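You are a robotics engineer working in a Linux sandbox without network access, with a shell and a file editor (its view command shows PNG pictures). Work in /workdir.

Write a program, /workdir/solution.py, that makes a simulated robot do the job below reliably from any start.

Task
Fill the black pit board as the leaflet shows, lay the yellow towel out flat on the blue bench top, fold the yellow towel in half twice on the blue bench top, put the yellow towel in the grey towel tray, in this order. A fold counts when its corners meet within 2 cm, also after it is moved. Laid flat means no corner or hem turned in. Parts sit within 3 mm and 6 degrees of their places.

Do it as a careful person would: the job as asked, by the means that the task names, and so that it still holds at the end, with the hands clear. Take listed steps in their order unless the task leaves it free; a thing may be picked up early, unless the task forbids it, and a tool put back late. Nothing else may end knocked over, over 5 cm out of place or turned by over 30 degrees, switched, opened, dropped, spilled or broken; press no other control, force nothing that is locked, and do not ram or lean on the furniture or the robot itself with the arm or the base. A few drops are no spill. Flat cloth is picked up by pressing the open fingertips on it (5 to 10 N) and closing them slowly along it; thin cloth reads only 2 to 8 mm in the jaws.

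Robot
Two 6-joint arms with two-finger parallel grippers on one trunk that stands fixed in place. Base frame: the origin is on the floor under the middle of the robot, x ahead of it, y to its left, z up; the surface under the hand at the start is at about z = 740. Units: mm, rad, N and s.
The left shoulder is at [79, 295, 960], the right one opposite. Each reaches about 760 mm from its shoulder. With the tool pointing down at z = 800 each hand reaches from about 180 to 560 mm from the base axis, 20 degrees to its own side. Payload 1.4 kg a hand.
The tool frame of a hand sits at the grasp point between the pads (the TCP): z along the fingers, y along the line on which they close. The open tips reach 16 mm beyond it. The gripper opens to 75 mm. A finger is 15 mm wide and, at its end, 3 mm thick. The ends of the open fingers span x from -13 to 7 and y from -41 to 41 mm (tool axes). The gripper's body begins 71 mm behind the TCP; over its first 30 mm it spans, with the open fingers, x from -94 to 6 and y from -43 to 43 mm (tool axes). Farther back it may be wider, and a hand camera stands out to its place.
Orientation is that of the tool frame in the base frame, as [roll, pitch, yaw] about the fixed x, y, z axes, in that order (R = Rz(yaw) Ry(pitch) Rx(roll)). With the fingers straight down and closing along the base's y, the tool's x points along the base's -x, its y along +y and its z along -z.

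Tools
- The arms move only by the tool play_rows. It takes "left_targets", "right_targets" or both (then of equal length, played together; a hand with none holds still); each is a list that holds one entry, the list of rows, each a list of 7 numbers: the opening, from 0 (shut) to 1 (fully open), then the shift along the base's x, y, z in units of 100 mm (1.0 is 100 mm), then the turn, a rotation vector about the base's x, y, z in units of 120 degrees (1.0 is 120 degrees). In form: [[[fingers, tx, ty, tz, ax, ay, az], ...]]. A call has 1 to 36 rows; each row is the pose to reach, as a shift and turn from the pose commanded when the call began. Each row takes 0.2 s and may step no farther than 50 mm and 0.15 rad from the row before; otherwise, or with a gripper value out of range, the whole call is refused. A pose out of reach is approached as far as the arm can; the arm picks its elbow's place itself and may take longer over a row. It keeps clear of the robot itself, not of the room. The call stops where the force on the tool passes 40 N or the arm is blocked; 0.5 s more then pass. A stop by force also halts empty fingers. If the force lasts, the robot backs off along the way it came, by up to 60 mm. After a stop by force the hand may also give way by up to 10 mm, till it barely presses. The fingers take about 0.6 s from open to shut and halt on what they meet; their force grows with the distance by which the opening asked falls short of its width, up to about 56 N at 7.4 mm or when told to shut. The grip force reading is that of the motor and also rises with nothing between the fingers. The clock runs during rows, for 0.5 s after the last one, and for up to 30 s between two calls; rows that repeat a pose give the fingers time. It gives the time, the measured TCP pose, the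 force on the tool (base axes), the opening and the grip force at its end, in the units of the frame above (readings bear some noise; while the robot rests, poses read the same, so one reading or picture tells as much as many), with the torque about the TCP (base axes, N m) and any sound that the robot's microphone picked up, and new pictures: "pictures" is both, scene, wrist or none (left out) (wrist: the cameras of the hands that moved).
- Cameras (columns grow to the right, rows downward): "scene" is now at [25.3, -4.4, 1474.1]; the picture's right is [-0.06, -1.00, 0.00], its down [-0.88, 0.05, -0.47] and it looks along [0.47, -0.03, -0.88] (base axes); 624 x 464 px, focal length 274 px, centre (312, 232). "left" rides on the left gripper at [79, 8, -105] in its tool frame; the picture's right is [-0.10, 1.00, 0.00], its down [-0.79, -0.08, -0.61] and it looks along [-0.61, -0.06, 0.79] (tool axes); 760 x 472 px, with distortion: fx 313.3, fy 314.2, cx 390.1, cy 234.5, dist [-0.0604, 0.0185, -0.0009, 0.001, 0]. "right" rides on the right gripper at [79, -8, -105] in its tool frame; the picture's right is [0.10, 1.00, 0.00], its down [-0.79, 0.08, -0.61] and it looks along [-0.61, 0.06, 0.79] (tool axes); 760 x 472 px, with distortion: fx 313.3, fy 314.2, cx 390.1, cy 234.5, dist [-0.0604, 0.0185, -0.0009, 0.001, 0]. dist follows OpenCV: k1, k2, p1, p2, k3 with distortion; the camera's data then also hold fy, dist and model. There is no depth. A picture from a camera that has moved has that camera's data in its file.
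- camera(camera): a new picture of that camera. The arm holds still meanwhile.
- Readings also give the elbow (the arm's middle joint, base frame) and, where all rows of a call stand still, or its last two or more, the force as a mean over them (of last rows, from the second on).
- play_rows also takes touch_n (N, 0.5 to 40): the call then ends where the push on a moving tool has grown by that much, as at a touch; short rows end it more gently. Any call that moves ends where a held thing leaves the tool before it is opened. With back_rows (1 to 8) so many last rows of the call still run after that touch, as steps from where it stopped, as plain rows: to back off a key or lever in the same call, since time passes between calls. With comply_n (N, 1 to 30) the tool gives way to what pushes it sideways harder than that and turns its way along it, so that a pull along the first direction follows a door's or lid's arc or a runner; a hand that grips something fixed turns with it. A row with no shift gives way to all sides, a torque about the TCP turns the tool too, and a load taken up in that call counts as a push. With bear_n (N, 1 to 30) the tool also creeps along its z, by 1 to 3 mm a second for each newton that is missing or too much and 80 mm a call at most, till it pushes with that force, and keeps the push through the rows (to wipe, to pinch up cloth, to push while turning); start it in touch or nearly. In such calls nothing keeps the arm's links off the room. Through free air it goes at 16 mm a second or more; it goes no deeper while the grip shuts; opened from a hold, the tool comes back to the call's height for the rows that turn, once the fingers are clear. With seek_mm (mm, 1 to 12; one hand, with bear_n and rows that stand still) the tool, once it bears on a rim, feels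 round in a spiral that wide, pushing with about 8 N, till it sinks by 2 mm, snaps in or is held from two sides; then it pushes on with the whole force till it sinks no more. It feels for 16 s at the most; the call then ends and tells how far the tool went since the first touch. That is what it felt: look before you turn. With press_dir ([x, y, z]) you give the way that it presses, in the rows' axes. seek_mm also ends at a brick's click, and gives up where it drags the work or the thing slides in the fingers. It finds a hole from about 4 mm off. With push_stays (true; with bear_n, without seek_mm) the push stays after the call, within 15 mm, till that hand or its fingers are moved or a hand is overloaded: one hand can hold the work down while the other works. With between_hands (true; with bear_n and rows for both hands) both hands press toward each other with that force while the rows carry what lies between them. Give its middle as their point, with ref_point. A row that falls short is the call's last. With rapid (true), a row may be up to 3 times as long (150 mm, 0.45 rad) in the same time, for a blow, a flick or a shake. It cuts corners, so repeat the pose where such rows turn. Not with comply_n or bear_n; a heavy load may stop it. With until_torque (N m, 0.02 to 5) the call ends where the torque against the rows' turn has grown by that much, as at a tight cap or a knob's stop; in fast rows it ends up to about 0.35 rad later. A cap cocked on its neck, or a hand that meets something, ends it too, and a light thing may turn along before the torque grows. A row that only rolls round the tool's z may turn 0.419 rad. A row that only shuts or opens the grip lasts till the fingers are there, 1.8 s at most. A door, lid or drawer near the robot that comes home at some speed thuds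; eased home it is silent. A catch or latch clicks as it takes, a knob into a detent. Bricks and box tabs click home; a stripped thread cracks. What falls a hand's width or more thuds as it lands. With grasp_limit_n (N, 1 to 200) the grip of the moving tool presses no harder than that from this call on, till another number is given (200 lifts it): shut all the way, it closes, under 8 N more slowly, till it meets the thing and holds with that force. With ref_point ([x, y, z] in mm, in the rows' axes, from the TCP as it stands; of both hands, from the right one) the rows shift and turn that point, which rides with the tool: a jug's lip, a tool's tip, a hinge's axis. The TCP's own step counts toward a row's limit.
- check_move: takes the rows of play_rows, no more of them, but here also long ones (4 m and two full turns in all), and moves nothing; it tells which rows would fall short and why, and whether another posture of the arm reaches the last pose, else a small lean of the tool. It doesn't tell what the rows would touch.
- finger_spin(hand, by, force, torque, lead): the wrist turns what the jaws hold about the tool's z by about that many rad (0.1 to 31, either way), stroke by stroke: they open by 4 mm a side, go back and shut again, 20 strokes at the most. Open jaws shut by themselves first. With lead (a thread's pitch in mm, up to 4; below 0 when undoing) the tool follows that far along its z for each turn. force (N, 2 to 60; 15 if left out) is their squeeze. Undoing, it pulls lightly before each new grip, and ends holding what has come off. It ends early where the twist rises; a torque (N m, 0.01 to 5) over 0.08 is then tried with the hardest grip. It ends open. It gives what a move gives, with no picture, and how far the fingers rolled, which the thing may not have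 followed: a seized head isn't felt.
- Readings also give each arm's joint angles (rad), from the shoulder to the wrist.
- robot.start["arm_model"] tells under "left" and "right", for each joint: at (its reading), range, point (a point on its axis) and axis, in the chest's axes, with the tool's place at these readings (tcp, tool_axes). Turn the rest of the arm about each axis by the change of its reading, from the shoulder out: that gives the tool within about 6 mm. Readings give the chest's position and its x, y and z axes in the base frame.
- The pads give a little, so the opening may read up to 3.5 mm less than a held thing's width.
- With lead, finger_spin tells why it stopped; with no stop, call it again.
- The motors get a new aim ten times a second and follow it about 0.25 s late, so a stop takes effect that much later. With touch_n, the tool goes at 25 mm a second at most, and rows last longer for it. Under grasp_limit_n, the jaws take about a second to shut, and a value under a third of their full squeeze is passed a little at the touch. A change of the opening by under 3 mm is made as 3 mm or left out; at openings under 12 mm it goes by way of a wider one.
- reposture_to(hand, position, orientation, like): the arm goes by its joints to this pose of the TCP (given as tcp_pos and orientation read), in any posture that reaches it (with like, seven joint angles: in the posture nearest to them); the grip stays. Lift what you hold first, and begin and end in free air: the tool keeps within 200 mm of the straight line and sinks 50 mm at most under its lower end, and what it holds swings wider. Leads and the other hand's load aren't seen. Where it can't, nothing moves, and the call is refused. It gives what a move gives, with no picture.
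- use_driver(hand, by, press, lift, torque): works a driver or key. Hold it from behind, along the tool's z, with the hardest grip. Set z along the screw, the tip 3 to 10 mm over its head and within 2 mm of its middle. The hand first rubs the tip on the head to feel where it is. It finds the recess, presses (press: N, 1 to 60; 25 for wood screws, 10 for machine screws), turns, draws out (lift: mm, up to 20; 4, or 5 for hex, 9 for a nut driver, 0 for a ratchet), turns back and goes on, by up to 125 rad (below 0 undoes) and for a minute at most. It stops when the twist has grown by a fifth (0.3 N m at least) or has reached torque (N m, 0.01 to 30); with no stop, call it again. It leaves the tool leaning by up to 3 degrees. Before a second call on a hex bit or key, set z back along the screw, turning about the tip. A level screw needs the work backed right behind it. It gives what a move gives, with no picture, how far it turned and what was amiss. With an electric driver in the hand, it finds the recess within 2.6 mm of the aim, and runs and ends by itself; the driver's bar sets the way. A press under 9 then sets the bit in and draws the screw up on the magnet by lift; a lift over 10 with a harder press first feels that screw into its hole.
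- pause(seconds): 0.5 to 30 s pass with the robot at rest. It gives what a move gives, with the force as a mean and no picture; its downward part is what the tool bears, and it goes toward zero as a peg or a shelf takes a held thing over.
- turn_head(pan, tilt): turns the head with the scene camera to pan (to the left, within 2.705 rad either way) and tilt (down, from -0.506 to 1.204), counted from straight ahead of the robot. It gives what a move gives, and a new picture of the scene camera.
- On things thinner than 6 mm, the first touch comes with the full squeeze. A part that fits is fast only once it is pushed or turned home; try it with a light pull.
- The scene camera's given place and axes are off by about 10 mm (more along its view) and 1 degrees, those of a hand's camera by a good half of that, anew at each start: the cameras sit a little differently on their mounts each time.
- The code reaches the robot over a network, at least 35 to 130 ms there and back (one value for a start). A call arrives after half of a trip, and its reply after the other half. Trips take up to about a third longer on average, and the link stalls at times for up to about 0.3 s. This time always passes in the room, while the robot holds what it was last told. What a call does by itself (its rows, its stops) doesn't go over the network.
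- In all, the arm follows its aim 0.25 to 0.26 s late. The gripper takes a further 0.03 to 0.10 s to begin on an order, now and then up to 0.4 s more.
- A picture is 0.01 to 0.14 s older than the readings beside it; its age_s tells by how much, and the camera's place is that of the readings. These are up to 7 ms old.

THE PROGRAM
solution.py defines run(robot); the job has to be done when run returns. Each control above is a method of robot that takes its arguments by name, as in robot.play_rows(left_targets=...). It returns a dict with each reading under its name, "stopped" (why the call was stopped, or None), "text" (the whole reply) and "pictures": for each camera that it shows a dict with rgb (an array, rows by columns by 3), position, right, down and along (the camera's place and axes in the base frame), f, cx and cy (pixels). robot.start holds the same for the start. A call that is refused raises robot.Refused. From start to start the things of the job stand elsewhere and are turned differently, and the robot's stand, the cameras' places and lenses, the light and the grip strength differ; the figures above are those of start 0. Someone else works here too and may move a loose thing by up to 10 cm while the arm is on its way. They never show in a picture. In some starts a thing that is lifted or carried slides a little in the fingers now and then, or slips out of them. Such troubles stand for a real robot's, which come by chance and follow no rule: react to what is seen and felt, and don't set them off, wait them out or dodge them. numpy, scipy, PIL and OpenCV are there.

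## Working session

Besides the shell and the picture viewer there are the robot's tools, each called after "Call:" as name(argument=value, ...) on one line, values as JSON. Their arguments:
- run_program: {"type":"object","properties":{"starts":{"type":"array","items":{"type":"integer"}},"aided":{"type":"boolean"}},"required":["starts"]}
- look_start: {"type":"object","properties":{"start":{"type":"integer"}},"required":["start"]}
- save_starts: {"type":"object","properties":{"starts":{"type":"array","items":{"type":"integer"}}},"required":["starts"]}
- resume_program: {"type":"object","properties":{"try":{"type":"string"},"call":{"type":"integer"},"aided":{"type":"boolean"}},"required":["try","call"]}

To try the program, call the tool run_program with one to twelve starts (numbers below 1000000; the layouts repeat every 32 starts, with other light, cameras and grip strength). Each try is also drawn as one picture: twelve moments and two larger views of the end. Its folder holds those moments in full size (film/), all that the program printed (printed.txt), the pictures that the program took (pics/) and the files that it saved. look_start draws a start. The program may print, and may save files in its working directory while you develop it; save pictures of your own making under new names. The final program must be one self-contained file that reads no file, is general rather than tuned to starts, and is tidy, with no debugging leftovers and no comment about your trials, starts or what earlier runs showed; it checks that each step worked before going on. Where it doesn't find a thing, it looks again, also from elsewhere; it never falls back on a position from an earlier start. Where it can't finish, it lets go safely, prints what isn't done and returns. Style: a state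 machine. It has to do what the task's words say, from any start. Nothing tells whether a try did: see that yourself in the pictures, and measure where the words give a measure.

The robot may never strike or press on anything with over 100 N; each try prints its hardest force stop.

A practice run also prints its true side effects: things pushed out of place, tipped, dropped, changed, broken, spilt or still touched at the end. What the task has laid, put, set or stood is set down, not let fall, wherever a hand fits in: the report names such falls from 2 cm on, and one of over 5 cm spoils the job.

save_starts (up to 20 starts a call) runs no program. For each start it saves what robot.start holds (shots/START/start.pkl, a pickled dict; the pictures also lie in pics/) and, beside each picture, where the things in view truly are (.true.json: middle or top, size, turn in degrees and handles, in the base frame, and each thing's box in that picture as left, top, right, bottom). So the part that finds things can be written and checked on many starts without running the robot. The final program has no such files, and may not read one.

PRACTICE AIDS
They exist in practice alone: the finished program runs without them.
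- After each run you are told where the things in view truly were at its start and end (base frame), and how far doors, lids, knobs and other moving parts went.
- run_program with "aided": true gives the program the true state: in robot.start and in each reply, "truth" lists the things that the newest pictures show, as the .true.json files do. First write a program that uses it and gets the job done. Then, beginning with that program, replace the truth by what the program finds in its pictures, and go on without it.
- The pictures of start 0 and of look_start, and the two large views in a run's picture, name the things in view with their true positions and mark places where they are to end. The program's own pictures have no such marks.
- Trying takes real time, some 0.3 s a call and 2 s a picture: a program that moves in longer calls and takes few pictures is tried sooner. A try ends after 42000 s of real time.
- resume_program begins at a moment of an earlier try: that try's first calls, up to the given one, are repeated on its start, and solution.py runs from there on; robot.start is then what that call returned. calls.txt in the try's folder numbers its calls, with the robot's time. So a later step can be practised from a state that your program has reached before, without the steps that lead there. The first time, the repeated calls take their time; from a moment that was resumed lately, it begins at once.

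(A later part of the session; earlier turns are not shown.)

```bash
cd /workdir; cat src/45_finding.py src/40_models.py
```

```text
# ---------------------------------------------------------------- finding things on the bench

TONE_WEIGHTS = np.array([0.7, 1.0, 1.0], np.float32)


def unhidden(view, things):
    """The mask of the pixels in which none of the things stands before the bench."""
    v, u = np.mgrid[1 : view.size[1] : 3, 1 : view.size[0] : 3]
    rays = view.rays(np.dstack([u, v])).reshape(-1, 3)
    free = (np.isinf(first_hit(things, view.eye, rays)[0]) & (rays[:, 2] < -0.2)).reshape(u.shape)
    free = cv2.erode(free.astype(np.float32), np.ones((3, 3)))
    return cv2.resize(free, tuple(view.size), interpolation=cv2.INTER_LINEAR)


def bench_tone(view, free):
    """The tone of the bench top in this picture."""
    grid = np.mgrid[300:820:8, -460:420:8, 0:1].reshape(3, -1).T + [0, 0, BENCH]
    uv = view.project(grid)
    uv = uv[view.shows(uv) & ((grid - view.eye) @ view.T[:3, 2] > 30)].round().astype(int)
    tones = view.tones[uv[:, 1], uv[:, 0]][free[uv[:, 1], uv[:, 0]] > 0.5]
    blueness = tones[:, 2] - tones[:, 1]
    if len(tones) < 50:
        return tone(BENCH_BLUE)
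    return np.median(tones[abs(blueness - np.percentile(blueness, 85)) < 0.06], axis=0)


class Plan:
    """What a picture shows of a level rectangle, seen from straight above: x runs down the rows, y along them."""

    def __init__(self, view, low, high, z, cell):
        self.low, self.z, self.cell = np.array(low[:2], float), z, cell
        x, y = np.mgrid[low[0] : high[0] : cell, low[1] : high[1] : cell]
        self.points = np.dstack([x, y, np.full(x.shape, z)])
        self.uv = view.project(self.points)
        self.seen = view.shows(self.uv, 1) & ((self.points - view.eye) @ view.T[:3, 2] > 30)
        self.view = view

    def of(self, image):
        return self.view.sample(image, self.uv)

    def point(self, row, column):
        return np.r_[self.low + self.cell * np.array([row, column]), self.z]


def stencil(thing, turn, cell):
    """How a thing differs from its floor when seen from above, and the cells that count."""
    n = int(thing.radius / cell) + 4
    x, y = np.mgrid[-n : n + 1, -n : n + 1] * cell
    eye = np.array([0, 0, BENCH + 5000])
    rays = unit(np.dstack([x, y, np.full(x.shape, BENCH)]).reshape(-1, 3) - eye)
    tones = first_hit([(thing.solids, thing.at([0, 0], turn))], eye, rays)[2].reshape(x.shape + (3,))
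    window = cv2.dilate((~np.isnan(tones[..., 0])).astype(np.float32), np.ones((5, 5)))
    difference = np.nan_to_num(tones - tone(BLACK if thing.is_on_plate() else BENCH_BLUE)).astype(np.float32) * TONE_WEIGHTS
    return cv2.GaussianBlur(difference, (0, 0), 0.8), window


def likely_spots(view, thing, free, low, high, count=4):
    """Resting poses at which the colours match a thing's; (score, pose) pairs, the best first."""
    cell = 6.0 if thing.radius > 100 else 3.0
    rim = thing.radius + 5 * cell
    plan = Plan(view, np.array(low[:2]) - rim, np.array(high[:2]) + rim, thing.floor + thing.height / 2, cell)
    towel = cv2.dilate(cv2.erode(yellow(view).astype(np.float32), np.ones((5, 5))), np.ones((11, 11)))
    valid = (plan.of(free * (towel < 0.5)) > 0.5) * plan.seen.astype(np.float32)
    backdrop = np.median(view.tones[free > 0.5], axis=0) if thing.is_on_plate() else bench_tone(view, free)
    found = (plan.of(view.tones) - backdrop).astype(np.float32) * TONE_WEIGHTS * valid[..., None]
    power = (found**2).sum(2)
    turns = [0.0] if thing.radius < 30 else np.arange(0, thing.period - 0.01, rad(10))
    scores = []
    for turn in turns:
        wanted, window = stencil(thing, turn, cell)
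        own = (wanted**2).sum(2)
        common = cv2.matchTemplate(found, wanted, cv2.TM_CCORR)
        total = cv2.matchTemplate(np.dstack([power, valid]), np.dstack([window, own]), cv2.TM_CCORR)
        scores.append(2 * common / (total + 0.3 * own.sum()))
    best, which = np.max(scores, axis=0), np.argmax(scores, axis=0)
    half, spots = len(window) // 2, []
    for _ in range(count):
        row, column = np.unravel_index(best.argmax(), best.shape)
        if best[row, column] > 0.25:
            spots.append((best[row, column], thing.at(plan.point(row + half, column + half), turns[which[row, column]])))
        cv2.circle(best, (int(column), int(row)), int(min(thing.radius * 1.5, 50) / cell), 0, -1)
    return spots


def merit(fit):
    return fit.share * math.sqrt(fit.count)


def fit_at_rest(view, thing, rest, place, turns, count):
    """Fit a thing in one of its resting poses near a place, starting from the best `count` of some turns."""
    solids, centre, fits = [moved(solid, rest) for solid in thing.solids], thing.middle(rest), []
    reach = min(60, (32 if isinstance(thing, Pen) else 14) * view.focal[0] / norm(place - view.eye))
    feet = [pose(place, rz(turn)) for turn in turns]
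    for _, foot in slide(view, solids, feet, reach, BENCH_BLUE)[:count] or [(0, feet[0])]:
        middle = view.on_plane(view.project(apply(foot, centre)), thing.floor + centre[2])
        start = pose(at_height(middle, thing.floor), rz(bearing(foot[:3, 0])))
        spread = [15, 15, 1 if isinstance(thing, Pen) else 2, 0.7, 0.7, 15]
        fits.append(Fit([view], solids, start, spread, reaches=(6, 4, 3, 2), behind=BENCH_BLUE))
        fits[-1].T = fits[-1].T @ rest
    return max(fits, key=merit)


def resting_fit(view, thing, T):
    """Fit a thing that rests near T; a pen may lie the other way round, a ring may have fallen over."""
    (place, turn), usual, near = thing.spot(T), thing.rests[0], np.radians([0, -4, 4])
    if isinstance(thing, Pen):
        ways = [(place, turn)] + [(place - shift * level(turn), turn + math.pi) for shift in (0, 28)]
        return max((fit_at_rest(view, thing, usual, p, t + near, 2) for p, t in ways), key=merit)
    if not isinstance(thing, Ring):
        return fit_at_rest(view, thing, usual, place, turn + near, 3)
    turns = turn + np.arange(0, thing.period - 0.01, rad(15))
    upright = fit_at_rest(view, thing, usual, place, turns, 3)
    if upright.share > 0.85 and thing.rest(T) is usual:
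        return upright
    ways = zip(thing.rests[1:], (turns, turn + np.radians(range(0, 360, 20))))
    fallen = max((fit_at_rest(view, thing, rest, place, turns, 3) for rest, turns in ways), key=merit)
    return fallen if fallen.share > 0.65 and fallen.count > 25 and merit(fallen) > 1.1 * merit(upright) else upright


def deck_offset(view):
    """How far from its place the robot's deck shows. The bench's edge can pass for its rim, but lies farther out."""
    spread, reaches = [15, 12, 0.1, 0.03, 0.03, 0.03], (10, 8, 5, 3, 2)
    guesses = itertools.product((0, -25, 25), ((110, 110, 110), (40, 25, 20)))
    fits = [Fit([view], DECK, pose([x, 0, 0]), spread, pose(), reaches, floor) for x, floor in guesses]
    fits = [fit for fit in fits if fit.count > 35]
    if not fits:
        return np.zeros(3)
    nearest, clearest = min(fits, key=lambda fit: fit.T[0, 3] - fit.count / 30), max(fits, key=lambda fit: fit.count)
    return np.array([nearest.T[0, 3], clearest.T[1, 3], 0])


class Scene:
    """What is known of the bench and the things on it."""

    def __init__(self):
        self.bench, self.leaflet = Thing("bench", BENCH_TOP), Thing("leaflet", leaflet_solids())
        self.board, self.tray = Thing("pit board", board_solids()), Thing("tray", tray_solids(), 180)
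        self.towel, self.heap, self.parts = None, None, kit()
        self.tray_home, self.tray_touched = None, False

    def seated(self):
        return [part for part in self.parts if part.seat is not None]

    def free_seats(self, part):
        return [seat for seat in part.seats if all(norm(seat - other.seat[:3, 3]) > 10 for other in self.seated())]

    def things(self, *but):
        """All that has been seen, as (solids, pose) pairs."""
        for part in self.seated():
            part.T = self.board.T @ part.seat
        known = [self.board, self.tray, self.leaflet, self.heap, *self.parts]
        return [(DECK, pose())] + [(t.solids, t.T) for t in known if t and t.T is not None and t not in but]

    def obstacles(self, *but):
        walls = [] if self.bench.T is None else [(WALLS, self.bench.T)]
        things = [(TRAY_WALLS if solids is self.tray.solids else solids, T) for solids, T in self.things(*but)]
        return things + [(PLATFORM + HEAD_POLE, pose())] + walls

    def covers(self, part):
        """Whether the towel lies on a part."""
        return self.towel and any(self.towel.depth(ball) > 4 - ball[3] for ball in placed(part.T, part.balls))

    def note_tray(self, T):
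        """Take note of the tray's pose. Its home goes along with it, unless it was the robot that moved it."""
        if not self.tray_touched:
            self.tray_home = T[:3, 3] + (0 if self.tray_home is None else self.way_home())
        self.tray.T, self.tray_touched = T, False

    def way_home(self):
        return at_height(self.tray_home - self.tray.T[:3, 3], 0)

    def bounds(self):
        return self.bench.T[:2, 3] - BENCH_HALF, self.bench.T[:2, 3] + BENCH_HALF

    def open_bench(self, view, *but):
        """The mask of the pixels that should show bare bench."""
        free = unhidden(view, view.things + self.things(*but))
        v, u = np.mgrid[1 : view.size[1] : 3, 1 : view.size[0] : 3]
        on_top = (abs(view.on_plane(np.dstack([u, v]), BENCH) - self.bench.T[:3, 3])[..., :2] < BENCH_HALF).all(2)
        return free * cv2.resize(cv2.erode(on_top.astype(np.float32), np.ones((3, 3))), tuple(view.size))

    def open_plate(self, view, *but):
        """The mask of the pixels that should show the board's bare plate."""
        v, u = np.mgrid[1 : view.size[1] : 3, 1 : view.size[0] : 3]
        met = first_hit(view.things + self.things(*but), view.eye, view.rays(np.dstack([u, v])).reshape(-1, 3))[1]
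        on_top = (met == id(self.board.solids[0])).reshape(u.shape)
        return cv2.resize(cv2.erode(on_top.astype(np.float32), np.ones((3, 3))), tuple(view.size))

    def find_bench(self, view):
        """Find the bench top; gives the view's pose, set right by that level rectangle and the robot's deck."""
        bare, view = view.among([(SHOULDERS, pose())]), view.among(self.things() + [(PLATFORM, pose())])
        free = unhidden(view, view.things)
        blue = norm((view.tones - bench_tone(view, free))[..., 1:], axis=2) < 0.13
        mask = cv2.morphologyEx((blue & (free > 0.5)).astype(np.uint8), cv2.MORPH_OPEN, np.ones((5, 5)))
        rim = max(cv2.findContours(mask, cv2.RETR_EXTERNAL, cv2.CHAIN_APPROX_NONE)[0], key=len, default=[])
        if len(rim) < 400:
            raise Trouble("the bench top is not to be seen")
        hull, cut = cv2.convexHull(rim), cv2.erode(free, np.ones((21, 21)), borderValue=0) < 0.5
        outer = [p for p in rim[:, 0].tolist() if cv2.pointPolygonTest(hull, p, True) < 1.5 and not cut[p[1], p[0]]]
        rays, seen = view.rays(outer), view.on_plane(rim[:, 0], BENCH)
        guess = pose([seen[:, 0].max() - BENCH_HALF[0], (seen[:, 1].max() + seen[:, 1].min()) / 2, BENCH])

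        def misses(d):
            T = nudged(guess, d)
            eye, along = apply(inv(T), view.eye), rays @ T[:3, :3]
            outside = (abs(eye - along * eye[2] / along[:, 2:])[:, :2] - BENCH_HALF).max(1)
            return np.r_[outside / 3, d[2] / 10, d[3:] / rad(0.5)]

        rough = nudged(guess, least_squares(misses, np.zeros(6), loss="soft_l1", x_scale="jac").x)
        fit = Fit([view], BENCH_TOP, rough, [5, 5, 5, 0.3, 0.3, 0.3], reaches=(3, 2), behind=(120, 120, 120))
        levelled = pose(UP * BENCH) @ inv(fit.T) @ view.T
        if fit.share < 0.4 or abs(levelled[2, 3] - view.eye[2]) > 55:
            raise Trouble("the bench's edges are unclear")
        bare.T = pose(at_height(view.eye, levelled[2, 3]), levelled[:3, :3])
        T = shifted(bare.T, -deck_offset(bare))
        self.bench.T = pose(at_height(T[:3, 3] - levelled[:3, 3], BENCH))
        return T

    def find(self, view, thing, near=None, within=130, least=0.6):
        """Look for a resting thing in a view, all over its floor or near a point; gives its outline's fit."""
        but = [thing, *self.seated()] if thing is self.board else [thing]
        low, high = self.bounds() if near is None else (near[:2] - within, near[:2] + within)
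        free = (self.open_plate if thing.is_on_plate() else self.open_bench)(view, *but)
        spots = likely_spots(view, thing, free, low, high, 6 if thing is self.tray else 3)
        if near is not None:
            spots.sort(key=lambda spot: norm(thing.spot(spot[1])[0] - near) / 400 - spot[0])
        turns = (0, math.pi / 2) if thing is self.tray else (0,)
        for _, T in spots:
            fits = [resting_fit(view.among(self.things(*but)), thing, T @ pose(R=rz(turn))) for turn in turns]
            fit = max(fits, key=lambda fit: fit.share)
            if fit.share > least and fit.count > 20:
                return fit
        return None

    def find_leaflet(self, view):
        view, solids = view.among(self.things(self.leaflet)), self.leaflet.solids
        behind = self.board.spot()[0] + [250, 0, 0]
        guesses = [pose(behind + [0, y, 0], rz(rad(turn))) for y in (-160, 0, 160) for turn in (-8, 0, 8)]
        fit = resting_fit(view, self.leaflet, slide(view, solids, guesses, 50, BENCH_BLUE)[0][1])
        if fit.share < 0.4:
            raise Trouble("the leaflet is not to be seen")
        self.leaflet.T = fit.T

    def find_towel(self, view):
        """Note the towel's rim, and where it is in the way as a heap."""
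        self.towel, self.heap = Patch.seen(view, *self.bounds()), None
        if self.towel:
            feet, top = np.array_split(self.towel.rim - self.towel.middle, 24), UP * 65
            sectors = [np.vstack([foot, foot + UP * 6, 0.55 * foot + top, 0 * top, top]) for foot in feet]
            self.heap = Thing("towel", [Solid(sector) for sector in sectors])
            self.heap.T = pose(self.towel.middle)

    def glimpse(self, view, parts):
        """Note the likeliest place of each part; a closer look has to confirm it."""
        for part in parts:
            part.T, part.floor = None, BENCH
        free, taken = self.open_bench(view), []
        spots = [(*spot, part) for part in parts for spot in likely_spots(view, part, free, *self.bounds())]
        for score, T, part in sorted(spots, key=lambda spot: -spot[0]):
            balls = placed(T, part.balls)
            if score > 0.35 and part.T is None and all(gap_between(balls, other) > -8 for other in taken):
                part.T = T
                taken.append(balls)
# ---------------------------------------------------------------- the things and their shapes

BENCH_BLUE, BLACK, IVORY = (100, 120, 146), (42, 42, 42), (195, 190, 178)
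RED, BLUE, BRASS = (160, 35, 32), (38, 68, 135), (150, 120, 50)
ORANGE, GREEN, GREY, YELLOW = (200, 90, 20), (35, 105, 45), (165, 165, 165), (190, 155, 45)
STEEL, WHITE, PAPER, TRAY_GREY = (160, 155, 150), (225, 218, 210), (180, 176, 170), (118, 116, 112)
MIRRORED, CHROME, SLATE, ANY_BACKDROP = (85, 95, 110), (132, 122, 112), (60, 60, 62), (130, 130, 140)

CAMERA_MOUNT = {
    "left": pose([79.2, 7.7, -104.3], rotm([-0.4964, -0.5474, 1.6017])),
    "right": pose([79.2, -7.7, -103.8], rotm([-0.5335, -0.4838, 1.4152])),
}


def finger_pieces(colour):
    knee = [[7.3, 6.7, -12.2], [7.3, 1.0, -12.2], [-21.0, 0.2, -2.4], [-17.0, 4.2, -2.4]]
    tip = [[6.5, 2.5, 15.8], [5.4, 0.1, 16.4], [-5.2, 0.0, 15.8], [-5.2, 1.5, 15.8]]
    root = [[8.3, 20.6, -48.0], [-43.0, 1.8, -27.2], [8.3, 22, -55], [8.3, 2, -55], [-56, 3, -55], [-56, 20, -55]]
    return {s: [Solid(np.array(knee + end) * [1, s, 1], colour) for end in (tip, root)] for s in (1, -1)}


FINGER_MASKS = finger_pieces(None)
FINGERS = finger_pieces(BLACK)
PALM = [block((-94, 10), (-75, 75), (-90, -46))]


def gripper(T, width, fingers=FINGER_MASKS):
    """The gripper at tool pose T as (solids, pose) pairs."""
    return [(PALM, T)] + [(fingers[s], T @ pose([0, s * width / 2, 0])) for s in (1, -1)]


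PLATE, PEG_TOP, WIDE_PEG_TOP, TUBE_TOP = 14.0, 38.5, 30.5, 46.0


def board_solids():
    rims = ((0.75, 2), (0, 4), (0, 12), (1.5, PLATE))
    plate = [[i * (118 - b), j * (74 - b), z] for b, z in rims for i in (-1, 1) for j in (-1, 1)]
    solids = [Solid(plate, BLACK), turned([(17.8, PLATE), (17.8, 28), (15.3, WIDE_PEG_TOP)], IVORY, (0, -38))]
    for x, colour in ((-84, RED), (84, BLUE)):
        for y in (-40, 40):
            solids.append(turned([(27, PLATE), (27, PLATE + 0.2)], colour, (x, y)))
            solids.append(turned([(12, PLATE), (12, 36), (9.5, PEG_TOP)], IVORY, (x, y)))
    tubes = ((-38, ORANGE), (0, GREEN), (38, GREY))
    return solids + [turned([(12, PLATE), (12, TUBE_TOP)], colour, (x, 42)) for x, colour in tubes]


def nut_solids(colour):
    """A flange and a hexagon whose flats face the nut's x."""
    corners = rings([(20.9, 5), (20.9, 17.3)], 6, turn=rad(30))
    return [turned([(23, 0), (23, 5)], colour), Solid(np.vstack([corners, rings([(17.5, 20)], 36)]), colour)]


def socket_solids():
    return [
        turned([(21.4, -0.2), (21.4, -0.1)], (85, 83, 80), sides=6),
        turned([(24.9, -0.1), (24.9, 0)], STEEL),
        turned([(25, 0), (25, 27)], MIRRORED, traced=False),
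        turned([(24.9, 27), (24.9, 27.3)], STEEL),
        turned([(16, 27.3), (16, 42)], STEEL),
        block((-6.3, 6.3), (-6.3, 6.3), (42, 42.2), (20, 20, 20)),
    ]


def held_socket_solids():
    """The socket from close by, where its mirroring sides show against the board."""
    sides = [turned([(24.9, 0), (24.9, 26.3)], MIRRORED), turned([(16, 26.6), (16, 41.8)], TRAY_GREY)]
    tops = [turned([(24.9, 26.3), (24.9, 26.6)], STEEL), turned([(15.9, 41.8), (15.9, 42)], STEEL)]
    return sides + tops + socket_solids()[-1:]


def marker_solids():
    barrel = turned([(6.4, 0), (7.4, 1.5), (7.4, 88.3)], ORANGE, sides=24)
    return [barrel, turned([(7.9, 88.3), (7.9, 124), (6.4, 126)], WHITE, sides=24)]


def valve_tool_solids(stem=STEEL):
    handle = turned([(5.2, 0), (6.7, 2), (6.7, 59.5), (4.4, 63)], GREEN, sides=24)
    return [handle, turned([(1.8, 63), (1.8, 91)], stem, sides=12)]


def tester_solids(radius=4.9):
    """On the bench its barrel mirrors the top, and looks thinner than it is."""
    head = turned([(6.5, 107.7), (8.6, 114), (8.6, 121), (5, 126.5), (2, 128)], BLACK, sides=24)
    barrel = Solid(rings([(radius, 0.5), (radius, 107.7)], 24), CHROME, shiny=True)
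    clip = Solid(block((-2, 2), (4, 8.5), (63, 101)).points, CHROME, shiny=True)
    nipple = moved(turned([(4, 7), (4, 15)], BRASS, sides=12), pose([0, 0, 117], rx(rad(90))))
    return [barrel, clip, nipple, head]


def tray_solids():
    def slab(bottom, top):
        return np.vstack([rings([(9, bottom), (9, top)], 16, (i * 104, j * 99)) for i in (-1, 1) for j in (-1, 1)])

    return [Solid(slab(0, 24.5), MIRRORED, traced=False), Solid(slab(24.5, 25), TRAY_GREY)]


def tray_walls():
    along_y = [block((side * 109, side * 113), (-108, 108), (0, 25)) for side in (1, -1)]
    return along_y + [block((-113, 113), (side * 104, side * 108), (0, 25)) for side in (1, -1)]


def leaflet_solids():
    """A sheet that leans back over its foot; its x points away from the reader."""
    sheet = [[x + d, y, z] for x, z in ((-96.5, 0), (43.5, 265)) for y in (-210, 210) for d in (0, 3)]
    return [Solid(sheet, PAPER), block((-93, 96.5), (-210, 210), (0, 2), PAPER)]


BENCH_TOP = [block((-350, 350), (-650, 650), (-0.5, 0), BENCH_BLUE)]
WALLS = [block((350, 450), (-2000, 2000), (-700, 1500)), block((-1500, 450), (650, 750), (-700, 1500))]
TRAY_WALLS = tray_walls()
DECK = [block((-78, 161), (-426, 426), (867, 868), BLACK)]
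SHOULDERS = [block((-200, 95), (side * 230, side * 520), (869, 960)) for side in (1, -1)]
PLATFORM = [block((-300, 172), (-440, 440), (798, 870)), block((-300, 120), (-200, 200), (0, 798))]
HEAD_POLE = [block((-90, 60), (-60, 60), (860, 1520))]


class Thing:
    """A rigid thing, and its pose once it has been seen.

    On its floor it has one of the poses `rests`, turned any way. In the first of them, which is the usual one, it
    looks the same after a turn by `period`. In a hand it is seen from closer by, as `held_solids`.
    """

    def __init__(self, name, solids, period=360, rests=(pose(),)):
        self.name, self.solids, self.period, self.rests = name, solids, rad(period), rests
        self.held_solids, self.T, self.floor = solids, None, BENCH
        points = apply(rests[0], np.vstack([solid.points for solid in solids]))
        self.radius, self.height = norm(points[:, :2], axis=1).max(), points[:, 2].max()

    def rest(self, T):
        """The resting pose that is most like T."""
        return min(self.rests, key=lambda rest: abs(rest[2, 2] - T[2, 2]))

    @contextlib.contextmanager
    def supposed(self, T):
        """Plan as if it had another pose."""
        actual, self.T = self.T, T
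        try:
            yield
        finally:
            self.T = actual

    def is_on_plate(self):
        return self.floor > BENCH

    def has_fallen(self):
        return self.rest(self.T) is not self.rests[0]

    def at(self, p, turn, rest=None):
        return pose(at_height(p, self.floor), rz(turn)) @ (self.rests[0] if rest is None else rest)

    def spot(self, T=None):
        """Where it rests and how it is turned."""
        T = self.T if T is None else T
        foot = T @ inv(self.rest(T))
        return at_height(foot[:3, 3], self.floor), bearing(foot[:3, 0])

    def middle(self, T=None):
        return apply((self.T if T is None else T) @ inv(self.rests[0]), [0, 0, self.height / 2])


def tipped(solids, tilt):
    """The pose of a thing that has tipped over by so many degrees."""
    points, turn = np.vstack([solid.points for solid in solids]), ry(rad(tilt))
    return pose([-turn[0, 2] * points[:, 2].max() / 2, 0, -(points @ turn[2]).min()], turn)


class Ring(Thing):
    """A nut or the socket: it goes over a peg and is held from above, clear of its flange."""

    leeway = 6  # how far above its seat it may be let go

    def __init__(self, name, solids, period, width, flange, side_tilt, pegs, peg_top):
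        super().__init__(name, solids, period, (pose(), tipped(solids, 180), tipped(solids, side_tilt)))
        self.width, self.widest, self.flange = width, 2 * self.radius, flange
        self.loose = self.widest + 6 if self.widest < width + 14 else width + 9  # an opening that cannot wedge it
        self.depth, self.clear = peg_top - PLATE, 50
        self.seats, self.seat = [np.array([x, y, PLATE]) for x, y in pegs], None
        centres = rings([(self.radius - 10, 10), (width / 2 - 8, self.height - 10)], 8)
        self.balls = np.c_[centres, np.full(16, 10)]

    def girth(self, T):
        """Its width in jaws that take it where it rests at T."""
        return self.width if self.rest(T) is self.rests[0] else self.widest


class Pen(Thing):
    """A tool that stands in a tube; its z runs from its lower to its upper end, past two places to hold it.

    Its marks are the (radius, height) of its lower rim and of the joint where one colour gives way to another.
    """

    leeway = 17

    def __init__(self, name, solids, width, grips, tube, marks, colours):
        self.length = max(solid.high[2] for solid in solids)
        super().__init__(name, solids, 360, (pose([-self.length / 2, 0, width / 2], ry(rad(90))),))
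        self.width, self.widest, self.loose, self.grips = width, width + 3, width + 9, grips
        self.depth, self.clear = TUBE_TOP - PLATE, self.length - grips[1] + 22
        self.seats, self.seat = [np.array([tube, 42, PLATE])], None
        self.marks, self.contrast = marks, unit(tone(colours[0]) - tone(colours[1]))
        self.balls = np.array([[0, 0, z, width / 2] for z in np.linspace(width / 2, self.length - 6, 12)])

    def girth(self, _):
        return self.width


def kit():
    """The loose parts in the order of the leaflet."""
    nuts = [
        Ring(f"{name} wheel nut", nut_solids(colour), 60, 36, 5, 112, [(x, -40), (x, 40)], PEG_TOP)
        for name, colour, x in (("red", RED, -84), ("blue", BLUE, 84))
        for _ in range(2)
    ]
    socket = Ring("socket", socket_solids(), 90, 32, 27.3, 90, [(0, -38)], WIDE_PEG_TOP)
    valve_tool = Pen("valve tool", valve_tool_solids(), 13, (14, 51), 0, ((6.5, 1.3), (1.8, 63.8)), (GREEN, SLATE))
    marker = Pen("paint marker", marker_solids(), 15, (28, 72), -38, ((7.4, 1.2), (7.7, 87.4)), (ORANGE, WHITE))
    tester = Pen("pressure tester", tester_solids(), 12, (28, 68), 38, ((6, 1), (6.5, 108.7)), (CHROME, BLACK))
    socket.held_solids = held_socket_solids()
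    valve_tool.held_solids, tester.held_solids = valve_tool_solids(None), tester_solids(6)
    return [*nuts, socket, valve_tool, marker, tester]
```

```bash
cd /workdir; cat src/70_parts.py | sed -n 1,300p
```

```text
# ---------------------------------------------------------------- handling the parts

PAD = np.array([-1.5, 0.0, 9.5])
PLAY = 12.0
SQUEEZE = 45
LEANS = range(-20, 41, 10)


Style = collections.namedtuple("Style", "lean skew roll grip", defaults=(0, 0, 0))
Style.__doc__ = "How to take a part: the hand's lean, turn off the part's axis and roll about it; which grip of a pen."


def holding(point, heading, lean, floor=-math.inf, roll=0.0, width=0.0):
    """The tool pose with the pads at a point, or as near over it as the fingertips stay above a floor."""
    T = pose(point, rz(heading) @ rx(roll) @ ry(math.pi - lean)) @ pose(-PAD)
    lowest = apply(T, [[x, y * width / 2, 16.2] for x in (-5.5, 6.5) for y in (-1, 1)])[:, 2].min()
    return shifted(T, UP * max(0.0, floor - lowest))


def grasps(part, T, style):
    """Tool poses for taking a part that rests at T. A ring that has fallen over is taken by its flange."""
    turn, lean = part.spot(T)[1] + rad(style.skew), rad(style.lean)
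    if isinstance(part, Pen):
        point = apply(T, [0, 0, part.grips[style.grip]])
        return [holding(point, turn, lean, point[2] - part.width / 2 + 1.5, rad(style.roll), part.width)]
    headings = turn + np.radians(np.arange(90, 450, 60 if part.period < rad(90) else 20))
    if part.rest(T) is part.rests[0]:
        return [holding(T[:3, 3], heading, lean, max(T[2, 3], BENCH - 1) + part.flange + 2) for heading in headings]
    on_side, point = part.rest(T) is part.rests[2], apply(T, [0, 0, part.flange / 2])
    return [holding(point, heading, lean) for heading in ([turn, turn + math.pi] if on_side else headings)]


def makeshift_styles(part):
    """All ways to take a part just to move it, and what each costs."""
    if isinstance(part, Pen):
        styles = itertools.product((-15, 0, 15, 30), (0, 180), (0, -12, 12, -22, 22, -32, 32), (0, 1))
    else:
        styles = itertools.product(range(-45, 46, 5), (0,) if part.has_fallen() else (0, -15, 15, 30))
    styles = [Style(*style) for style in styles]
    return {s: abs(s.lean - 15) / 30 + abs(wrap(s.skew, 180)) / 15 + abs(s.roll) / 10 for s in styles}


def resting_holds(part, style):
    """A part's poses in a hand that has taken it off the bench."""
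    T = part.at([0, 0], 0)
    return [inv(grasp) @ T for grasp in grasps(part, T, style)]


def upright_holds(part, lean):
    """A part's poses in a hand that can seat it. A pen is gripped across its clip's direction."""
    if isinstance(part, Pen):
        return [inv(holding([0, 0, part.grips[1]], rad(heading), rad(lean))) for heading in (90, -90)]
    return resting_holds(part, Style(lean))


def hands_apart(part, giving, taking):
    """The gap between two hands that hold one part so."""
    return gap_between(*(placed(inv(hold), hand_balls(part.width + 2 * PLAY)) for hold in (giving, taking)))


def fitting_styles(part, leans):
    """The ways to take a part after which it can be seated with one of these leans, and what each costs."""
    if isinstance(part, Ring):
        return {Style(lean): cost for lean, cost in leans.items()}
    styles = {}
    for style in [Style(lean, skew) for lean in LEANS for skew in (0, 180)]:
        gaps = {lean: hands_apart(part, resting_holds(part, style)[0], upright_holds(part, lean)[0]) for lean in leans}
        styles[style] = abs(style.lean - 15) / 20 + min(leans[lean] + crowding(gaps[lean]) for lean in leans)
    return styles


def held_fit(view, solids, pad):
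    """Fit a part, given in the pads' axes, that may have slid between them; or pivoted, where that is clearly so."""
    ray = unit(apply(inv(pad), view.eye) * [1, 0, 1])
    slid = slide(view, solids, [pad @ pose(ray * d) for d in (0, -7, 7)], 44, BENCH_BLUE)[:1]
    starts = [pad] + [pose(T[:3, 3], pad[:3, :3]) for _, T in slid]
    fits = [Fit([view], solids, T, [4, 0.5, 4, 0.1, 0.1, 2], pad, (6, 4, 3, 2, 2), BENCH_BLUE) for T in starts]
    best = max(fits, key=lambda fit: fit.count)
    if best.share > 0.66:
        return best
    starts = [pad @ pose(R=ry(rad(tip))) for tip in (0, -8, 8)]
    fits = [Fit([view], solids, T, [3, 0.5, 3, 1, 5, 1], pad, (14, 8, 5, 3, 2), BENCH_BLUE) for T in starts]
    pivoted = max(fits, key=lambda fit: fit.count)
    return pivoted if pivoted.count > 1.15 * best.count else best


def pen_aside(view, pen, T, across):
    """How far the lower end of a pen in the jaws lies to the side of where T has it, by its two flanks."""
    radius, spots = pen.marks[0][0], np.arange(-16, 16.1, 0.25)
    points = apply(T, np.arange(6, 24)[:, None] * UP)[:, None] + spots[:, None] * across
    slope = gaussian_filter1d(view.sample(view.tones, view.project(points)), 2, axis=1, order=1)
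    edges = np.tanh(30 * norm(slope, axis=2)).mean(0)
    flanks = np.interp(spots - radius, spots, edges, 0, 0) * np.interp(spots + radius, spots, edges, 0, 0)
    return spots[(flanks * np.exp(-0.5 * (spots / 7) ** 2)).argmax()]


def down_pen(view, image, T, mark, angles, reach):
    """Samples of an image and their slopes down some lines on a pen's near side, and the middle line's points."""
    front = bearing(apply(inv(T), view.eye))
    rim = np.array([level(front + rad(angle)) * mark[0] + UP * mark[1] for angle in angles])
    points = apply(T, rim[:, None] + np.arange(reach, -reach, -0.25)[:, None] * UP)
    samples = view.sample(image, view.project(points))
    return samples, 8 * gaussian_filter1d(samples, 3, axis=1, order=1), points[len(rim) // 2]


def first_peak(values, least):
    return next(iter(np.flatnonzero((values == maximum_filter1d(values, 9)) & (values > least))), None)


def pen_hold(view, pen, G, hold):
    """How an upright pen sits in a hand at G, by where its flanks and its two marks show; None if they are unclear."""
    swing = pen_aside(view, pen, G @ hold, G[:3, 1]) / (pen.grips[1] - 15)
    hold = pose(PAD, rotm(swing * np.cross([0, 1, 0], hold[:3, 2]))) @ pose(-PAD) @ hold
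    rgb, slope, lower = down_pen(view, view.rgb, G @ hold, pen.marks[0], range(-42, 43, 14), 28)
    end = first_peak(np.median(norm(slope, axis=2), axis=0) / (norm(np.median(rgb[:, :20], axis=(0, 1))) + 15), 0.11)
    _, slope, upper = down_pen(view, view.tones, G @ hold, pen.marks[1], (-12, 0, 12), 17)
    change = slope.mean(0) @ pen.contrast
    joint = first_peak(change, max(0.12, 0.6 * change.max()))
    if end is None or joint is None:
        return None
    seen, expected = np.array([lower[end], upper[joint]]), [lower[len(lower) // 2], upper[len(upper) // 2]]
    normals = unit(np.cross(seen - view.eye, G[:3, 1]))
    A, b = normals @ G[:3, :3], (normals * (seen - expected)).sum(1)
    shift = np.linalg.solve(A.T @ A + 0.005 * np.eye(3), A.T @ b)
    return shifted(hold, shift) if norm(shift) < 17 else None


class Handler:
    """Takes the parts off the bench and seats them on the board."""

    def __init__(self, mover):
        self.mover, self.rig, self.scene, self.arms = mover, mover.rig, mover.scene, mover.arms
        self.disparity = {arm: np.zeros(3) for arm in self.arms.values()}  # how far off the other hand sees its load

    def handiest(self, arm, choices, clearance, width, rise):
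        """The best of some (cost, tool pose, ...) choices that the arm can come down to from `rise` above."""

        def tightness(choice):
            return crowding(min(clearance(shifted(choice[1], UP * z), width, True, False) for z in (0, rise / 2, rise)))

        def effort(T):
            return max(strain(arm, T), strain(arm, shifted(T, UP * rise))) + self.mover.whim(T)

        return least_costly([(cost + effort(T), T, *more) for cost, T, *more in choices], tightness)

    def seating(self, arm, part, hold):
        """The best (cost, tool pose, the part's pose on the board) for a part that is held so, or None."""
        board, choices = self.scene.board, []
        for seat, turn in itertools.product(self.scene.free_seats(part), range(0, 360, 15)):
            place = pose(seat, rz(rad(turn)))
            unlike = isinstance(part, Ring) and abs(wrap(rad(turn), part.period)) > 0.01
            far_first = 8 - norm(apply(board.T, seat) - shoulder(arm.hand)) / 100
            choices.append((0.8 * unlike + far_first, board.T @ place @ inv(hold), place))
        return self.handiest(arm, choices, self.mover.room(arm, part, other=False), part.loose, part.depth + 22)

    def seating_leans(self, part):
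        """The arm that is to seat a part, and what each lean of its hand costs there."""
        for arm in self.by_nearness(self.scene.board.middle()):
            seatings = {lean: self.seating(arm, part, upright_holds(part, lean)[0]) for lean in LEANS}
            costs = {lean: best[0] + abs(lean - 15) / 20 for lean, best in seatings.items() if best}
            if costs:
                return arm, costs
        raise Trouble(f"the place of the {part.name} is out of reach")

    def by_nearness(self, point):
        return sorted(self.arms.values(), key=lambda arm: norm(point - shoulder(arm.hand)))

    def best_grasp(self, arm, part, styles, T=None, but=()):
        """The best (cost, tool pose, style) for taking a part, given what each style costs later, or None."""
        T, choices = part.T if T is None else T, []
        for style, cost in styles.items():
            for G in grasps(part, T, style):
                askance = 0 if part.rest(T) is part.rests[0] else 5 * (1 - G[:3, 2] @ T[:3, 2])
                choices.append((cost + askance + arm.distance(G) / 6, G, style))
        return self.handiest(arm, choices, self.mover.room(arm, part, *but, other=False), part.girth(T) + PLAY, 40)

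    def is_covered(self, part):
        """Whether the towel lies on a part, or so near it that the fingers would catch the cloth."""

        def can_take(*but):
            return any(self.best_grasp(arm, part, makeshift_styles(part), but=but) for arm in self.arms.values())

        return self.scene.covers(part) or not can_take() and can_take(self.scene.heap)

    def recognise(self, view, part, close=False):
        """Update a resting part's pose from a hand's picture; tells whether it was seen."""
        fit = resting_fit(view.among(self.scene.things(part)), part, part.T)
        if not close and (fit.share < 0.75 or fit.count < 30):
            other = self.scene.find(view, part, part.spot()[0], least=0.45)
            fit = other if other and other.share > fit.share else fit
        if fit.share < 0.4 or fit.count < 25:
            return False
        part.T = fit.T
        return True

    def confirm(self, part, first):
        """Get a close look at a resting part, with a certain arm if that can; tells whether it is there."""
        for arm, distances in ((first, (230, 280, 340)), (first, (400, 330, 460)), (self.mover.other(first), (300, 400))):
            view = self.mover.look_at(arm, part.middle(), distances)
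            if view and self.recognise(view, part):
                return True
        part.T = None
        return False

    def locate(self, part, first):
        """Tells whether a part rests where it was seen or, failing that, anywhere else on the bench."""
        if part.T is not None and self.confirm(part, first):
            return True
        part.floor, middle = BENCH, self.scene.bench.T[1, 3]
        spots = [np.array([x, middle + y, BENCH]) for x in (200, 520) for y in (420, 140, -140, -420)]
        for spot in sorted(spots, key=lambda spot: abs(spot[1] - first.T[1, 3]) + spot[0]):
            view = self.mover.look_at(self.by_nearness(spot)[0], spot, (380, 320, 460))
            fit = view and self.scene.find(view, part, least=0.45)
            if fit:
                part.T = fit.T
                if self.confirm(part, first):
                    return True
        return False

    def inspect(self, part, first):
        if not self.locate(part, first):
            raise Trouble(f"the {part.name} is nowhere to be seen")

    def picker(self, part):
        """The arm that is to take a part off the bench; a pen changes hands before it is seated."""
        seater = self.seating_leans(part)[0]
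        return self.mover.other(seater) if isinstance(part, Pen) else seater

    def fetch(self, part):
        """Get a part that has been located into the hand that is to seat it; gives that arm."""
        (seater, leans), picker = self.seating_leans(part), self.picker(part)
        styles = fitting_styles(part, leans)
        if not self.best_grasp(picker, part, styles):
            self.bring_nearer(part, picker, styles)
        self.pick(picker, part, styles)
        if picker.width > part.width + 1.5:
            raise Trouble(f"the {part.name} does not sit square in the jaws")
        if picker is not seater:
            self.hand_over(picker, seater, leans)
        return seater

    def set_upright(self, part):
        """Turn a ring that has fallen over, by passing it from hand to hand."""
        styles = makeshift_styles(part)
        for giver in self.by_nearness(part.middle()):
            if self.best_grasp(giver, part, styles):
                taker = self.mover.other(giver)
                self.pick(giver, part, styles)
                self.hand_over(giver, taker, {lean: abs(lean - 20) / 20 for lean in LEANS})
                return self.put_aside(taker)
        raise Trouble(f"the {part.name} cannot be taken where it has fallen")

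    def bring_nearer(self, part, picker, styles):
        """Move a part to where it can be taken in one of the styles."""
        anyhow = makeshift_styles(part)
        for arm in self.by_nearness(part.middle()):
            if self.best_grasp(arm, part, anyhow):
                self.pick(arm, part, anyhow)
                self.put_aside(arm, lambda T: self.best_grasp(picker, part, styles, T))
                return self.inspect(part, picker)
        raise Trouble(f"the {part.name} cannot be taken where it lies")

    def hover(self, arm, part, styles):
        """Get over a resting part and see that it is still there; gives the pose for taking it."""
        rest = part.rest(part.T)
        for _ in range(4):
            best = self.best_grasp(arm, part, styles)
            if not best:
                raise Trouble(f"the {part.name} cannot be taken where it lies")
            self.mover.travel(arm, shifted(best[1], UP * 40), margin=20)
            seen = self.recognise(self.rig.hand_view(arm), part, close=True)
            if not seen:
                self.inspect(part, arm)
            if part.rest(part.T) is not rest:
                raise Trouble(f"the {part.name} does not lie as it seemed to")
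            grasp = min(grasps(part, part.T, best[2]), key=lambda G: strides(G, best[1]))
            if seen and norm(grasp[:3, 3] - best[1][:3, 3]) < 16 and strides(grasp, best[1]) < 4.5:
                return grasp
        raise Trouble(f"the {part.name} does not keep still")

    def pick(self, arm, part, styles):
        """Take a part off the bench in one of the styles; higher up where the jaws meet its flange."""
        width = part.girth(part.T)
        arm.opening = width + PLAY + 8
        grasp = self.hover(arm, part, styles)
        arm.opening = width + PLAY
        for rise, speed in ((22, 0.5), (6, 0.3)):
            self.rig.settle({arm: shifted(grasp, UP * rise)}, tries=1, speed=speed)
            if arm.force[2] > 15:
                self.rig.lift({arm: UP * 40})
                raise Trouble(f"the fingers met something on their way down to the {part.name}")
        for rise in (0, 4, 8):
            self.rig.settle({arm: shifted(grasp, UP * rise)}, within=1.5, tries=2, speed=0.2)
            self.rig.grip({arm: 0}, grasp_limit_n=SQUEEZE)
            if arm.width < width + 6.5:
                break
            self.rig.grip({arm: width + PLAY + 4}, grasp_limit_n=200)
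        self.note_hold(arm, part)
        self.rig.lift({arm: UP * 25})
        self.check_hold(arm)
```

```bash
cd /workdir; cat src/70_parts.py | sed -n 300,580p
```

```text
        self.check_hold(arm)

    def note_hold(self, arm, part):
        """Reckon with a part in the jaws, which have set it square between them."""
        hold = inv(arm.T) @ part.T
        axis = hold[:3, 2]
        hold = pose(hold[:3, 3], rotm(np.cross(axis, unit(axis * [1, 0, 1]))) @ hold[:3, :3])
        gripped = apply(hold, [0, 0, (PAD - hold[:3, 3]) @ hold[:3, 2]])
        arm.held, arm.hold, part.floor = part, shifted(hold, [0, -gripped[1], 0]), BENCH
        arm.measures = [arm.hold]
        self.check_hold(arm)

    def check_hold(self, arm):
        part = arm.held
        part.T = arm.T @ arm.hold
        if not part.width - 5 < arm.width < part.widest + 3:
            arm.held, part.T = None, part.at(*part.spot())
            raise Trouble(f"the {part.name} is not in the jaws")

    def refit_hold(self, arm, view):
        """Measure how the part sits in the jaws."""
        solids = [moved(solid, pose(-PAD) @ arm.hold) for solid in arm.held.held_solids]
        fit = held_fit(view.among(self.scene.things(arm.held)), solids, arm.T @ pose(PAD))
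        if fit.share > 0.5 and fit.count > 25:
            arm.hold = inv(arm.T) @ fit.T @ pose(-PAD) @ arm.hold
        self.check_hold(arm)

    def gauge_pen(self, arm, view):
        """Measure how an upright pen sits in the jaws; one stray measure is outvoted by the two before it."""
        first = arm.measures[0]
        hold = pen_hold(view, arm.held, arm.T, first)
        if hold is not None:
            arm.measures.append(hold)
            arm.hold = nudged(first, np.median([offset(first, H) for H in arm.measures[-3:]], axis=0))
        self.check_hold(arm)

    def meeting(self, giver, taker, leans):
        """The best (cost, giver's pose, taker's pose, taker's hold) for passing a part on, low over the bench."""
        part, choices = giver.held, []
        backs = {giver: pose([0, 0, -50]), taker: pose([0, 0, -part.clear - 12])}
        holds = [(cost, hold) for lean, cost in leans.items() for hold in upright_holds(part, lean)]
        holds = [(cost + crowding(hands_apart(part, giver.hold, hold), 1.0), hold) for cost, hold in holds]
        holds = sorted(holds, key=lambda entry: entry[0])[: 4 if isinstance(part, Pen) else 24]
        turns = Rotation.random(1500, random_state=0).as_matrix()
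        turns = turns[turns[:, 2, 2] < 0.2]
        near = max(300, self.scene.bounds()[0][0] + 60)
        places = itertools.cycle(itertools.product((near, near + 70), (-120, -40, 40), (830, 870, 930, 1000)))
        for R, place in zip(turns, places):
            G = pose(place, R)
            own = strain(giver, G) + (place[2] - 830) / 60 + giver.distance(G) / 8 + self.mover.whim(G)
            for cost, hold in holds if own < 10 else ():
                T = G @ giver.hold @ inv(hold)
                apart = strain(taker, T @ backs[taker]) + strain(giver, G @ backs[giver])
                choices.append((own + cost + max(strain(taker, T), apart), G, T, hold))
        rooms = {arm: self.mover.room(arm, other=False) for arm in (giver, taker)}

        def tightness(choice):
            G, T, wide = choice[1], choice[2], max(giver.width, part.width) + 2 * PLAY
            around = [rooms[a](P @ back, wide) for a, P in ((giver, G), (taker, T)) for back in (pose(), backs[a])]
            arms = gap_between(giver.balls(G, wide, False), taker.balls(T, wide))
            return crowding(min(around) - 12) + crowding(arms, 1.0)

        return least_costly(choices, tightness)

    def reach_for(self, taker, giver, hold):
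        """Bring the open jaws round the part in the other hand. A shiny one is taken on trust more than by sight."""
        part, taker.opening = giver.held, giver.held.width + 2 * PLAY
        shiny = any(solid.shiny for solid in part.solids)
        spread = [1.5, 1.5, 4, 0.7, 0.7, 0.7] if shiny else [5, 5, 5, 0.7, 0.7, 0.7]
        T = prior = shifted(part.T, self.disparity[giver])
        self.mover.travel(taker, T @ inv(hold) @ pose([0, 0, -part.clear - 12]), margin=20)
        for back in (part.clear - 25, 20, 0):
            self.check_hold(giver)
            view = self.rig.hand_view(taker).among(self.scene.things(part) + gripper(giver.T, giver.width))
            starts = [T] + [pose(S[:3, 3], T[:3, :3]) for _, S in slide(view, part.held_solids, [T], 30, BENCH_BLUE)]
            fits = [Fit([view], part.held_solids, start, spread, prior, behind=BENCH_BLUE) for start in starts]
            fit = max(fits, key=lambda fit: fit.count)
            T = fit.T if fit.share > 0.45 and fit.count > 25 else T
            self.rig.settle({taker: T @ inv(hold) @ pose([0, 0, -back])}, 1.5, 1 if back else 2, 0.3)
        if not shiny:
            self.disparity[giver] = np.clip(part.middle(T) - part.middle(), -10, 10)
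        part.T = T

    def hand_over(self, giver, taker, leans):
        """Pass a part to the other hand, which takes it from its upper end."""
        part = giver.held
        self.refit_hold(giver, self.rig.hand_view(giver))
        best = self.meeting(giver, taker, leans)
        if not best:
            raise Trouble(f"the hands cannot meet to pass the {part.name}")
        self.mover.travel(giver, best[1], margin=20)
        self.refit_hold(giver, self.rig.hand_view(giver))
        self.reach_for(taker, giver, best[3])
        self.rig.grip({taker: 0}, grasp_limit_n=SQUEEZE)
        self.note_hold(taker, part)
        self.rig.grip({giver: giver.width + 2 * PLAY}, grasp_limit_n=200)
        giver.held = None
        self.rig.straight({giver: giver.T @ pose([0, 0, -50])}, 0.5)
        self.check_hold(taker)
        self.mover.step_aside(giver)

    def leave_to(self, holder):
        """Open the other hand and draw it back, where it is at the part that this one holds."""
        other = self.mover.other(holder)
        holder.held.T, other.held = holder.T @ holder.hold, None
        if norm(other.T[:3, 3] - holder.T[:3, 3]) < 150:
            self.rig.grip({other: max(other.opening, other.width + 2 * PLAY)}, grasp_limit_n=200)
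            self.rig.straight({other: within_reach(other, other.T, other.T @ pose([0, 0, -holder.held.clear]))}, 0.5)

    def lower(self, arm, goal):
        """Let the held part down in steps till it stalls, as the soft joints lag; gives how far it is from the goal."""
        owed = 0.0
        for _ in range(8):
            height = arm.T[2, 3] - goal[2, 3]
            if height < 1.5 or arm.force[2] > 5 or owed > 18:
                break
            aim = max(height - 14, -1.5)
            self.rig.settle({arm: shifted(goal, UP * aim)}, tries=1, speed=0.2)
            owed += arm.T[2, 3] - goal[2, 3] - aim
        return arm.T[2, 3] - goal[2, 3]

    def let_go(self, arm, rise):
        part, arm.held = arm.held, None
        self.rig.grip({arm: max(arm.width + 9, part.loose)}, grasp_limit_n=200)
        self.rig.settle({arm: shifted(arm.T, UP * rise)}, within=10, tries=2)

    def put_aside(self, arm, suits=lambda T: True):
        """Set the part in the jaws down on a free spot of the bench, as near to its usual rest as the hand allows."""
        part, choices = arm.held, []
        low, high = self.scene.bounds()
        ways = [(4 * k, rest) for k, rest in enumerate(part.rests)]
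        if isinstance(part, Pen):
            ways = [(slant / 2, part.rests[0] @ pose(R=ry(rad(-slant)))) for slant in (0, 20, 40, 60)]
        for x, y, turn in itertools.product(range(250, 480, 45), range(-280, 281, 70), range(0, 360, 30)):
            if x > low[0] + part.radius + 15 and low[1] + 100 < y < high[1] - 100:
                for cost, rest in ways:
                    T = part.at([x, y], rad(turn), rest) @ pose(R=rz(-bearing(arm.hold[2, :2])))
                    choices.append((abs(x - 340) / 100 + abs(y) / 150 + cost, T @ inv(arm.hold), T))
        clearance, things = self.mover.room(arm, other=False), self.scene.obstacles(part)

        def tightness(choice):
            room = min(clearance(choice[1], arm.width + 10, True, False), gap(placed(choice[2], part.balls), things) - 25)
            return crowding(room) if room < 3 or suits(choice[2]) else math.inf

        choices = [(c + max(strain(arm, G), strain(arm, shifted(G, UP * 40))), G, T) for c, G, T in choices]
        best = least_costly(choices, tightness)
        if not best:
            raise Trouble(f"there is no free spot for the {part.name}")
        self.mover.travel(arm, shifted(best[1], UP * 25), margin=20)
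        self.lower(arm, best[1])
        part.T = part.at(*part.spot(best[2]), part.rest(best[2]))
        self.let_go(arm, 50)

    def sight_seat(self, arm):
        """Look at the board and at the part in the jaws, in one picture; tells whether the board was seen."""
        view, board = self.rig.hand_view(arm), self.scene.board
        self.check_hold(arm)
        fit = self.mover.refit(view, board, reach=0) or self.mover.refit(view, board, reach=50)
        if fit:
            board.T = fit.T
        (self.refit_hold if isinstance(arm.held, Ring) else self.gauge_pen)(arm, view)
        return fit is not None

    def over_seat(self, arm, place, height):
        return self.scene.board.T @ shifted(place, UP * height) @ inv(arm.hold)

    def approach_seat(self, arm):
        """Carry the part in the jaws to above its place, wherever the board is by then; gives that place."""
        part, board = arm.held, self.scene.board
        for _ in range(4):
            best = self.seating(arm, part, arm.hold)
            if not best:
                raise Trouble(f"the {part.name} cannot be seated as it is held")
            self.mover.travel(arm, self.over_seat(arm, best[2], part.depth + 40), margin=20)
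            if not self.sight_seat(arm):
                self.mover.find_board(arm)
            elif norm(part.T[:2, 3] - (board.T @ best[2])[:2, 3]) < 20:
                return best[2]
        raise Trouble("the board does not keep still")

    def insert(self, arm, place, feel):
        """Line the part up over its place and let it down, feeling round if need be; tells whether it went home."""
        part = arm.held
        for height in (14, 9, 7, 7, 7):
            self.rig.settle({arm: self.over_seat(arm, place, part.depth + height)}, tries=1, speed=0.35)
            if not self.sight_seat(arm):
                return False
            miss = (inv(self.scene.board.T @ place) @ part.T)[:3, 3] - UP * part.depth
            if norm(miss[:2]) < 1.0 and miss[2] < 13:
                break
        home = self.over_seat(arm, place, 0)
        if self.lower(arm, home) > part.leeway and feel:
            self.rig.press([arm], 6, 2, seek_mm=5)
            self.rig.ease_off(arm)
            self.lower(arm, home)
        self.check_hold(arm)
        miss = (inv(self.scene.board.T @ place) @ part.T)[:3, 3]
        return miss[2] < part.leeway and norm(miss[:2]) < 12

    def seat(self, arm):
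        """Set the part in the jaws on its peg or into its tube, and let go.

        How far off the camera it is, is least sure, so later attempts aim a little nearer and farther.
        """
        part = arm.held
        for attempt, farther in enumerate((0, 0, -2.5, 2.5, -5, 5)):
            place = self.approach_seat(arm)
            ahead = unit(np.cross(arm.T[:3, 1], UP)) @ self.scene.board.T[:3, :3]
            if self.insert(arm, shifted(place, ahead * farther), attempt > 0 and isinstance(part, Ring)):
                part.seat = place
                self.let_go(arm, part.clear)
                return self.check_seat(arm, part)
            self.rig.lift({arm: UP * (part.depth + 20)})
        raise Trouble(f"the {part.name} did not go home")

    def check_seat(self, arm, part):
        """See that a part which was just let go has stayed in its place."""
        view, board = self.rig.hand_view(arm), self.scene.board
        fit = self.mover.refit(view, board, reach=0)
        if fit:
            board.T = fit.T
        share = self.at_home(view, part)
        if share is not None and share < 0.33 and self.astray([part]):
            part.seat = None
            raise Trouble(f"the {part.name} has not stayed in its place")

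    def at_home(self, view, part):
        """How much of a seated part's outline shows where it should; None if too little of it is in sight."""
        view = view.among(self.scene.things(part))
        crisp = [solid for solid in part.solids if not solid.shiny]
        fit = Fit([view], crisp, part.T, [1, 1, 1, 2, 2, 20], reaches=(4, 3, 2), behind=BENCH_BLUE)
        return fit.share if len(fit.edges[0][3]) > 14 else None

    def board_views(self):
        """Up to four pictures of the board, taken one by one from different sides."""
        board, seen_from = self.scene.board, []
        arm = self.by_nearness(board.middle())[0]
        self.mover.find_board(arm)
        for T in self.mover.viewpoints(arm, board.middle(), (260, 320, 380), margin=50):
            if len(seen_from) < 4 and all(strides(T, other) > 4 for other in seen_from):
                seen_from.append(T)
                self.mover.travel(arm, T)
                view = self.rig.hand_view(arm)
                fit = self.mover.refit(view, board)
                if fit:
                    board.T = fit.T
                    yield view

    def astray(self, parts):
        """Those of the parts, thought seated, that no view of the board shows in their places."""
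        doubts = {part: [] for part in parts}
        for view in self.board_views():
            shares = {part: self.at_home(view, part) for part in doubts}
            doubts = {part: doubts[part] + [s] * (s is not None) for part, s in shares.items() if (s or 0) < 0.4}
            if not doubts:
                break
        return [part for part, shares in doubts.items() if len(shares) > 1]

    def search_board(self, part):
        """Look whether a part that was lost near the board has landed on the plate, or even in its place."""
        board = self.scene.board
        if part.T is None or norm((part.middle() - board.middle())[:2]) > 260:
            return
        below = [seat for seat in self.scene.free_seats(part) if norm((apply(board.T, seat) - part.middle())[:2]) < 30]
        step, least = (15, 0.78) if isinstance(part, Ring) else (90, 0.5)
        part.T, part.floor = None, BENCH + PLATE
        for view in itertools.islice(self.board_views(), 4 if below else 2):
            for seat, turn in itertools.product(below, np.arange(0, part.period, rad(step))):
                with part.supposed(board.T @ pose(seat, rz(turn))):
                    if (self.at_home(view, part) or 0) > least:
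                        part.seat = pose(seat, rz(turn))
                        return
            fit = self.scene.find(view, part, board.spot()[0])
            if fit:
                part.T = fit.T
                return
        part.floor = BENCH
```

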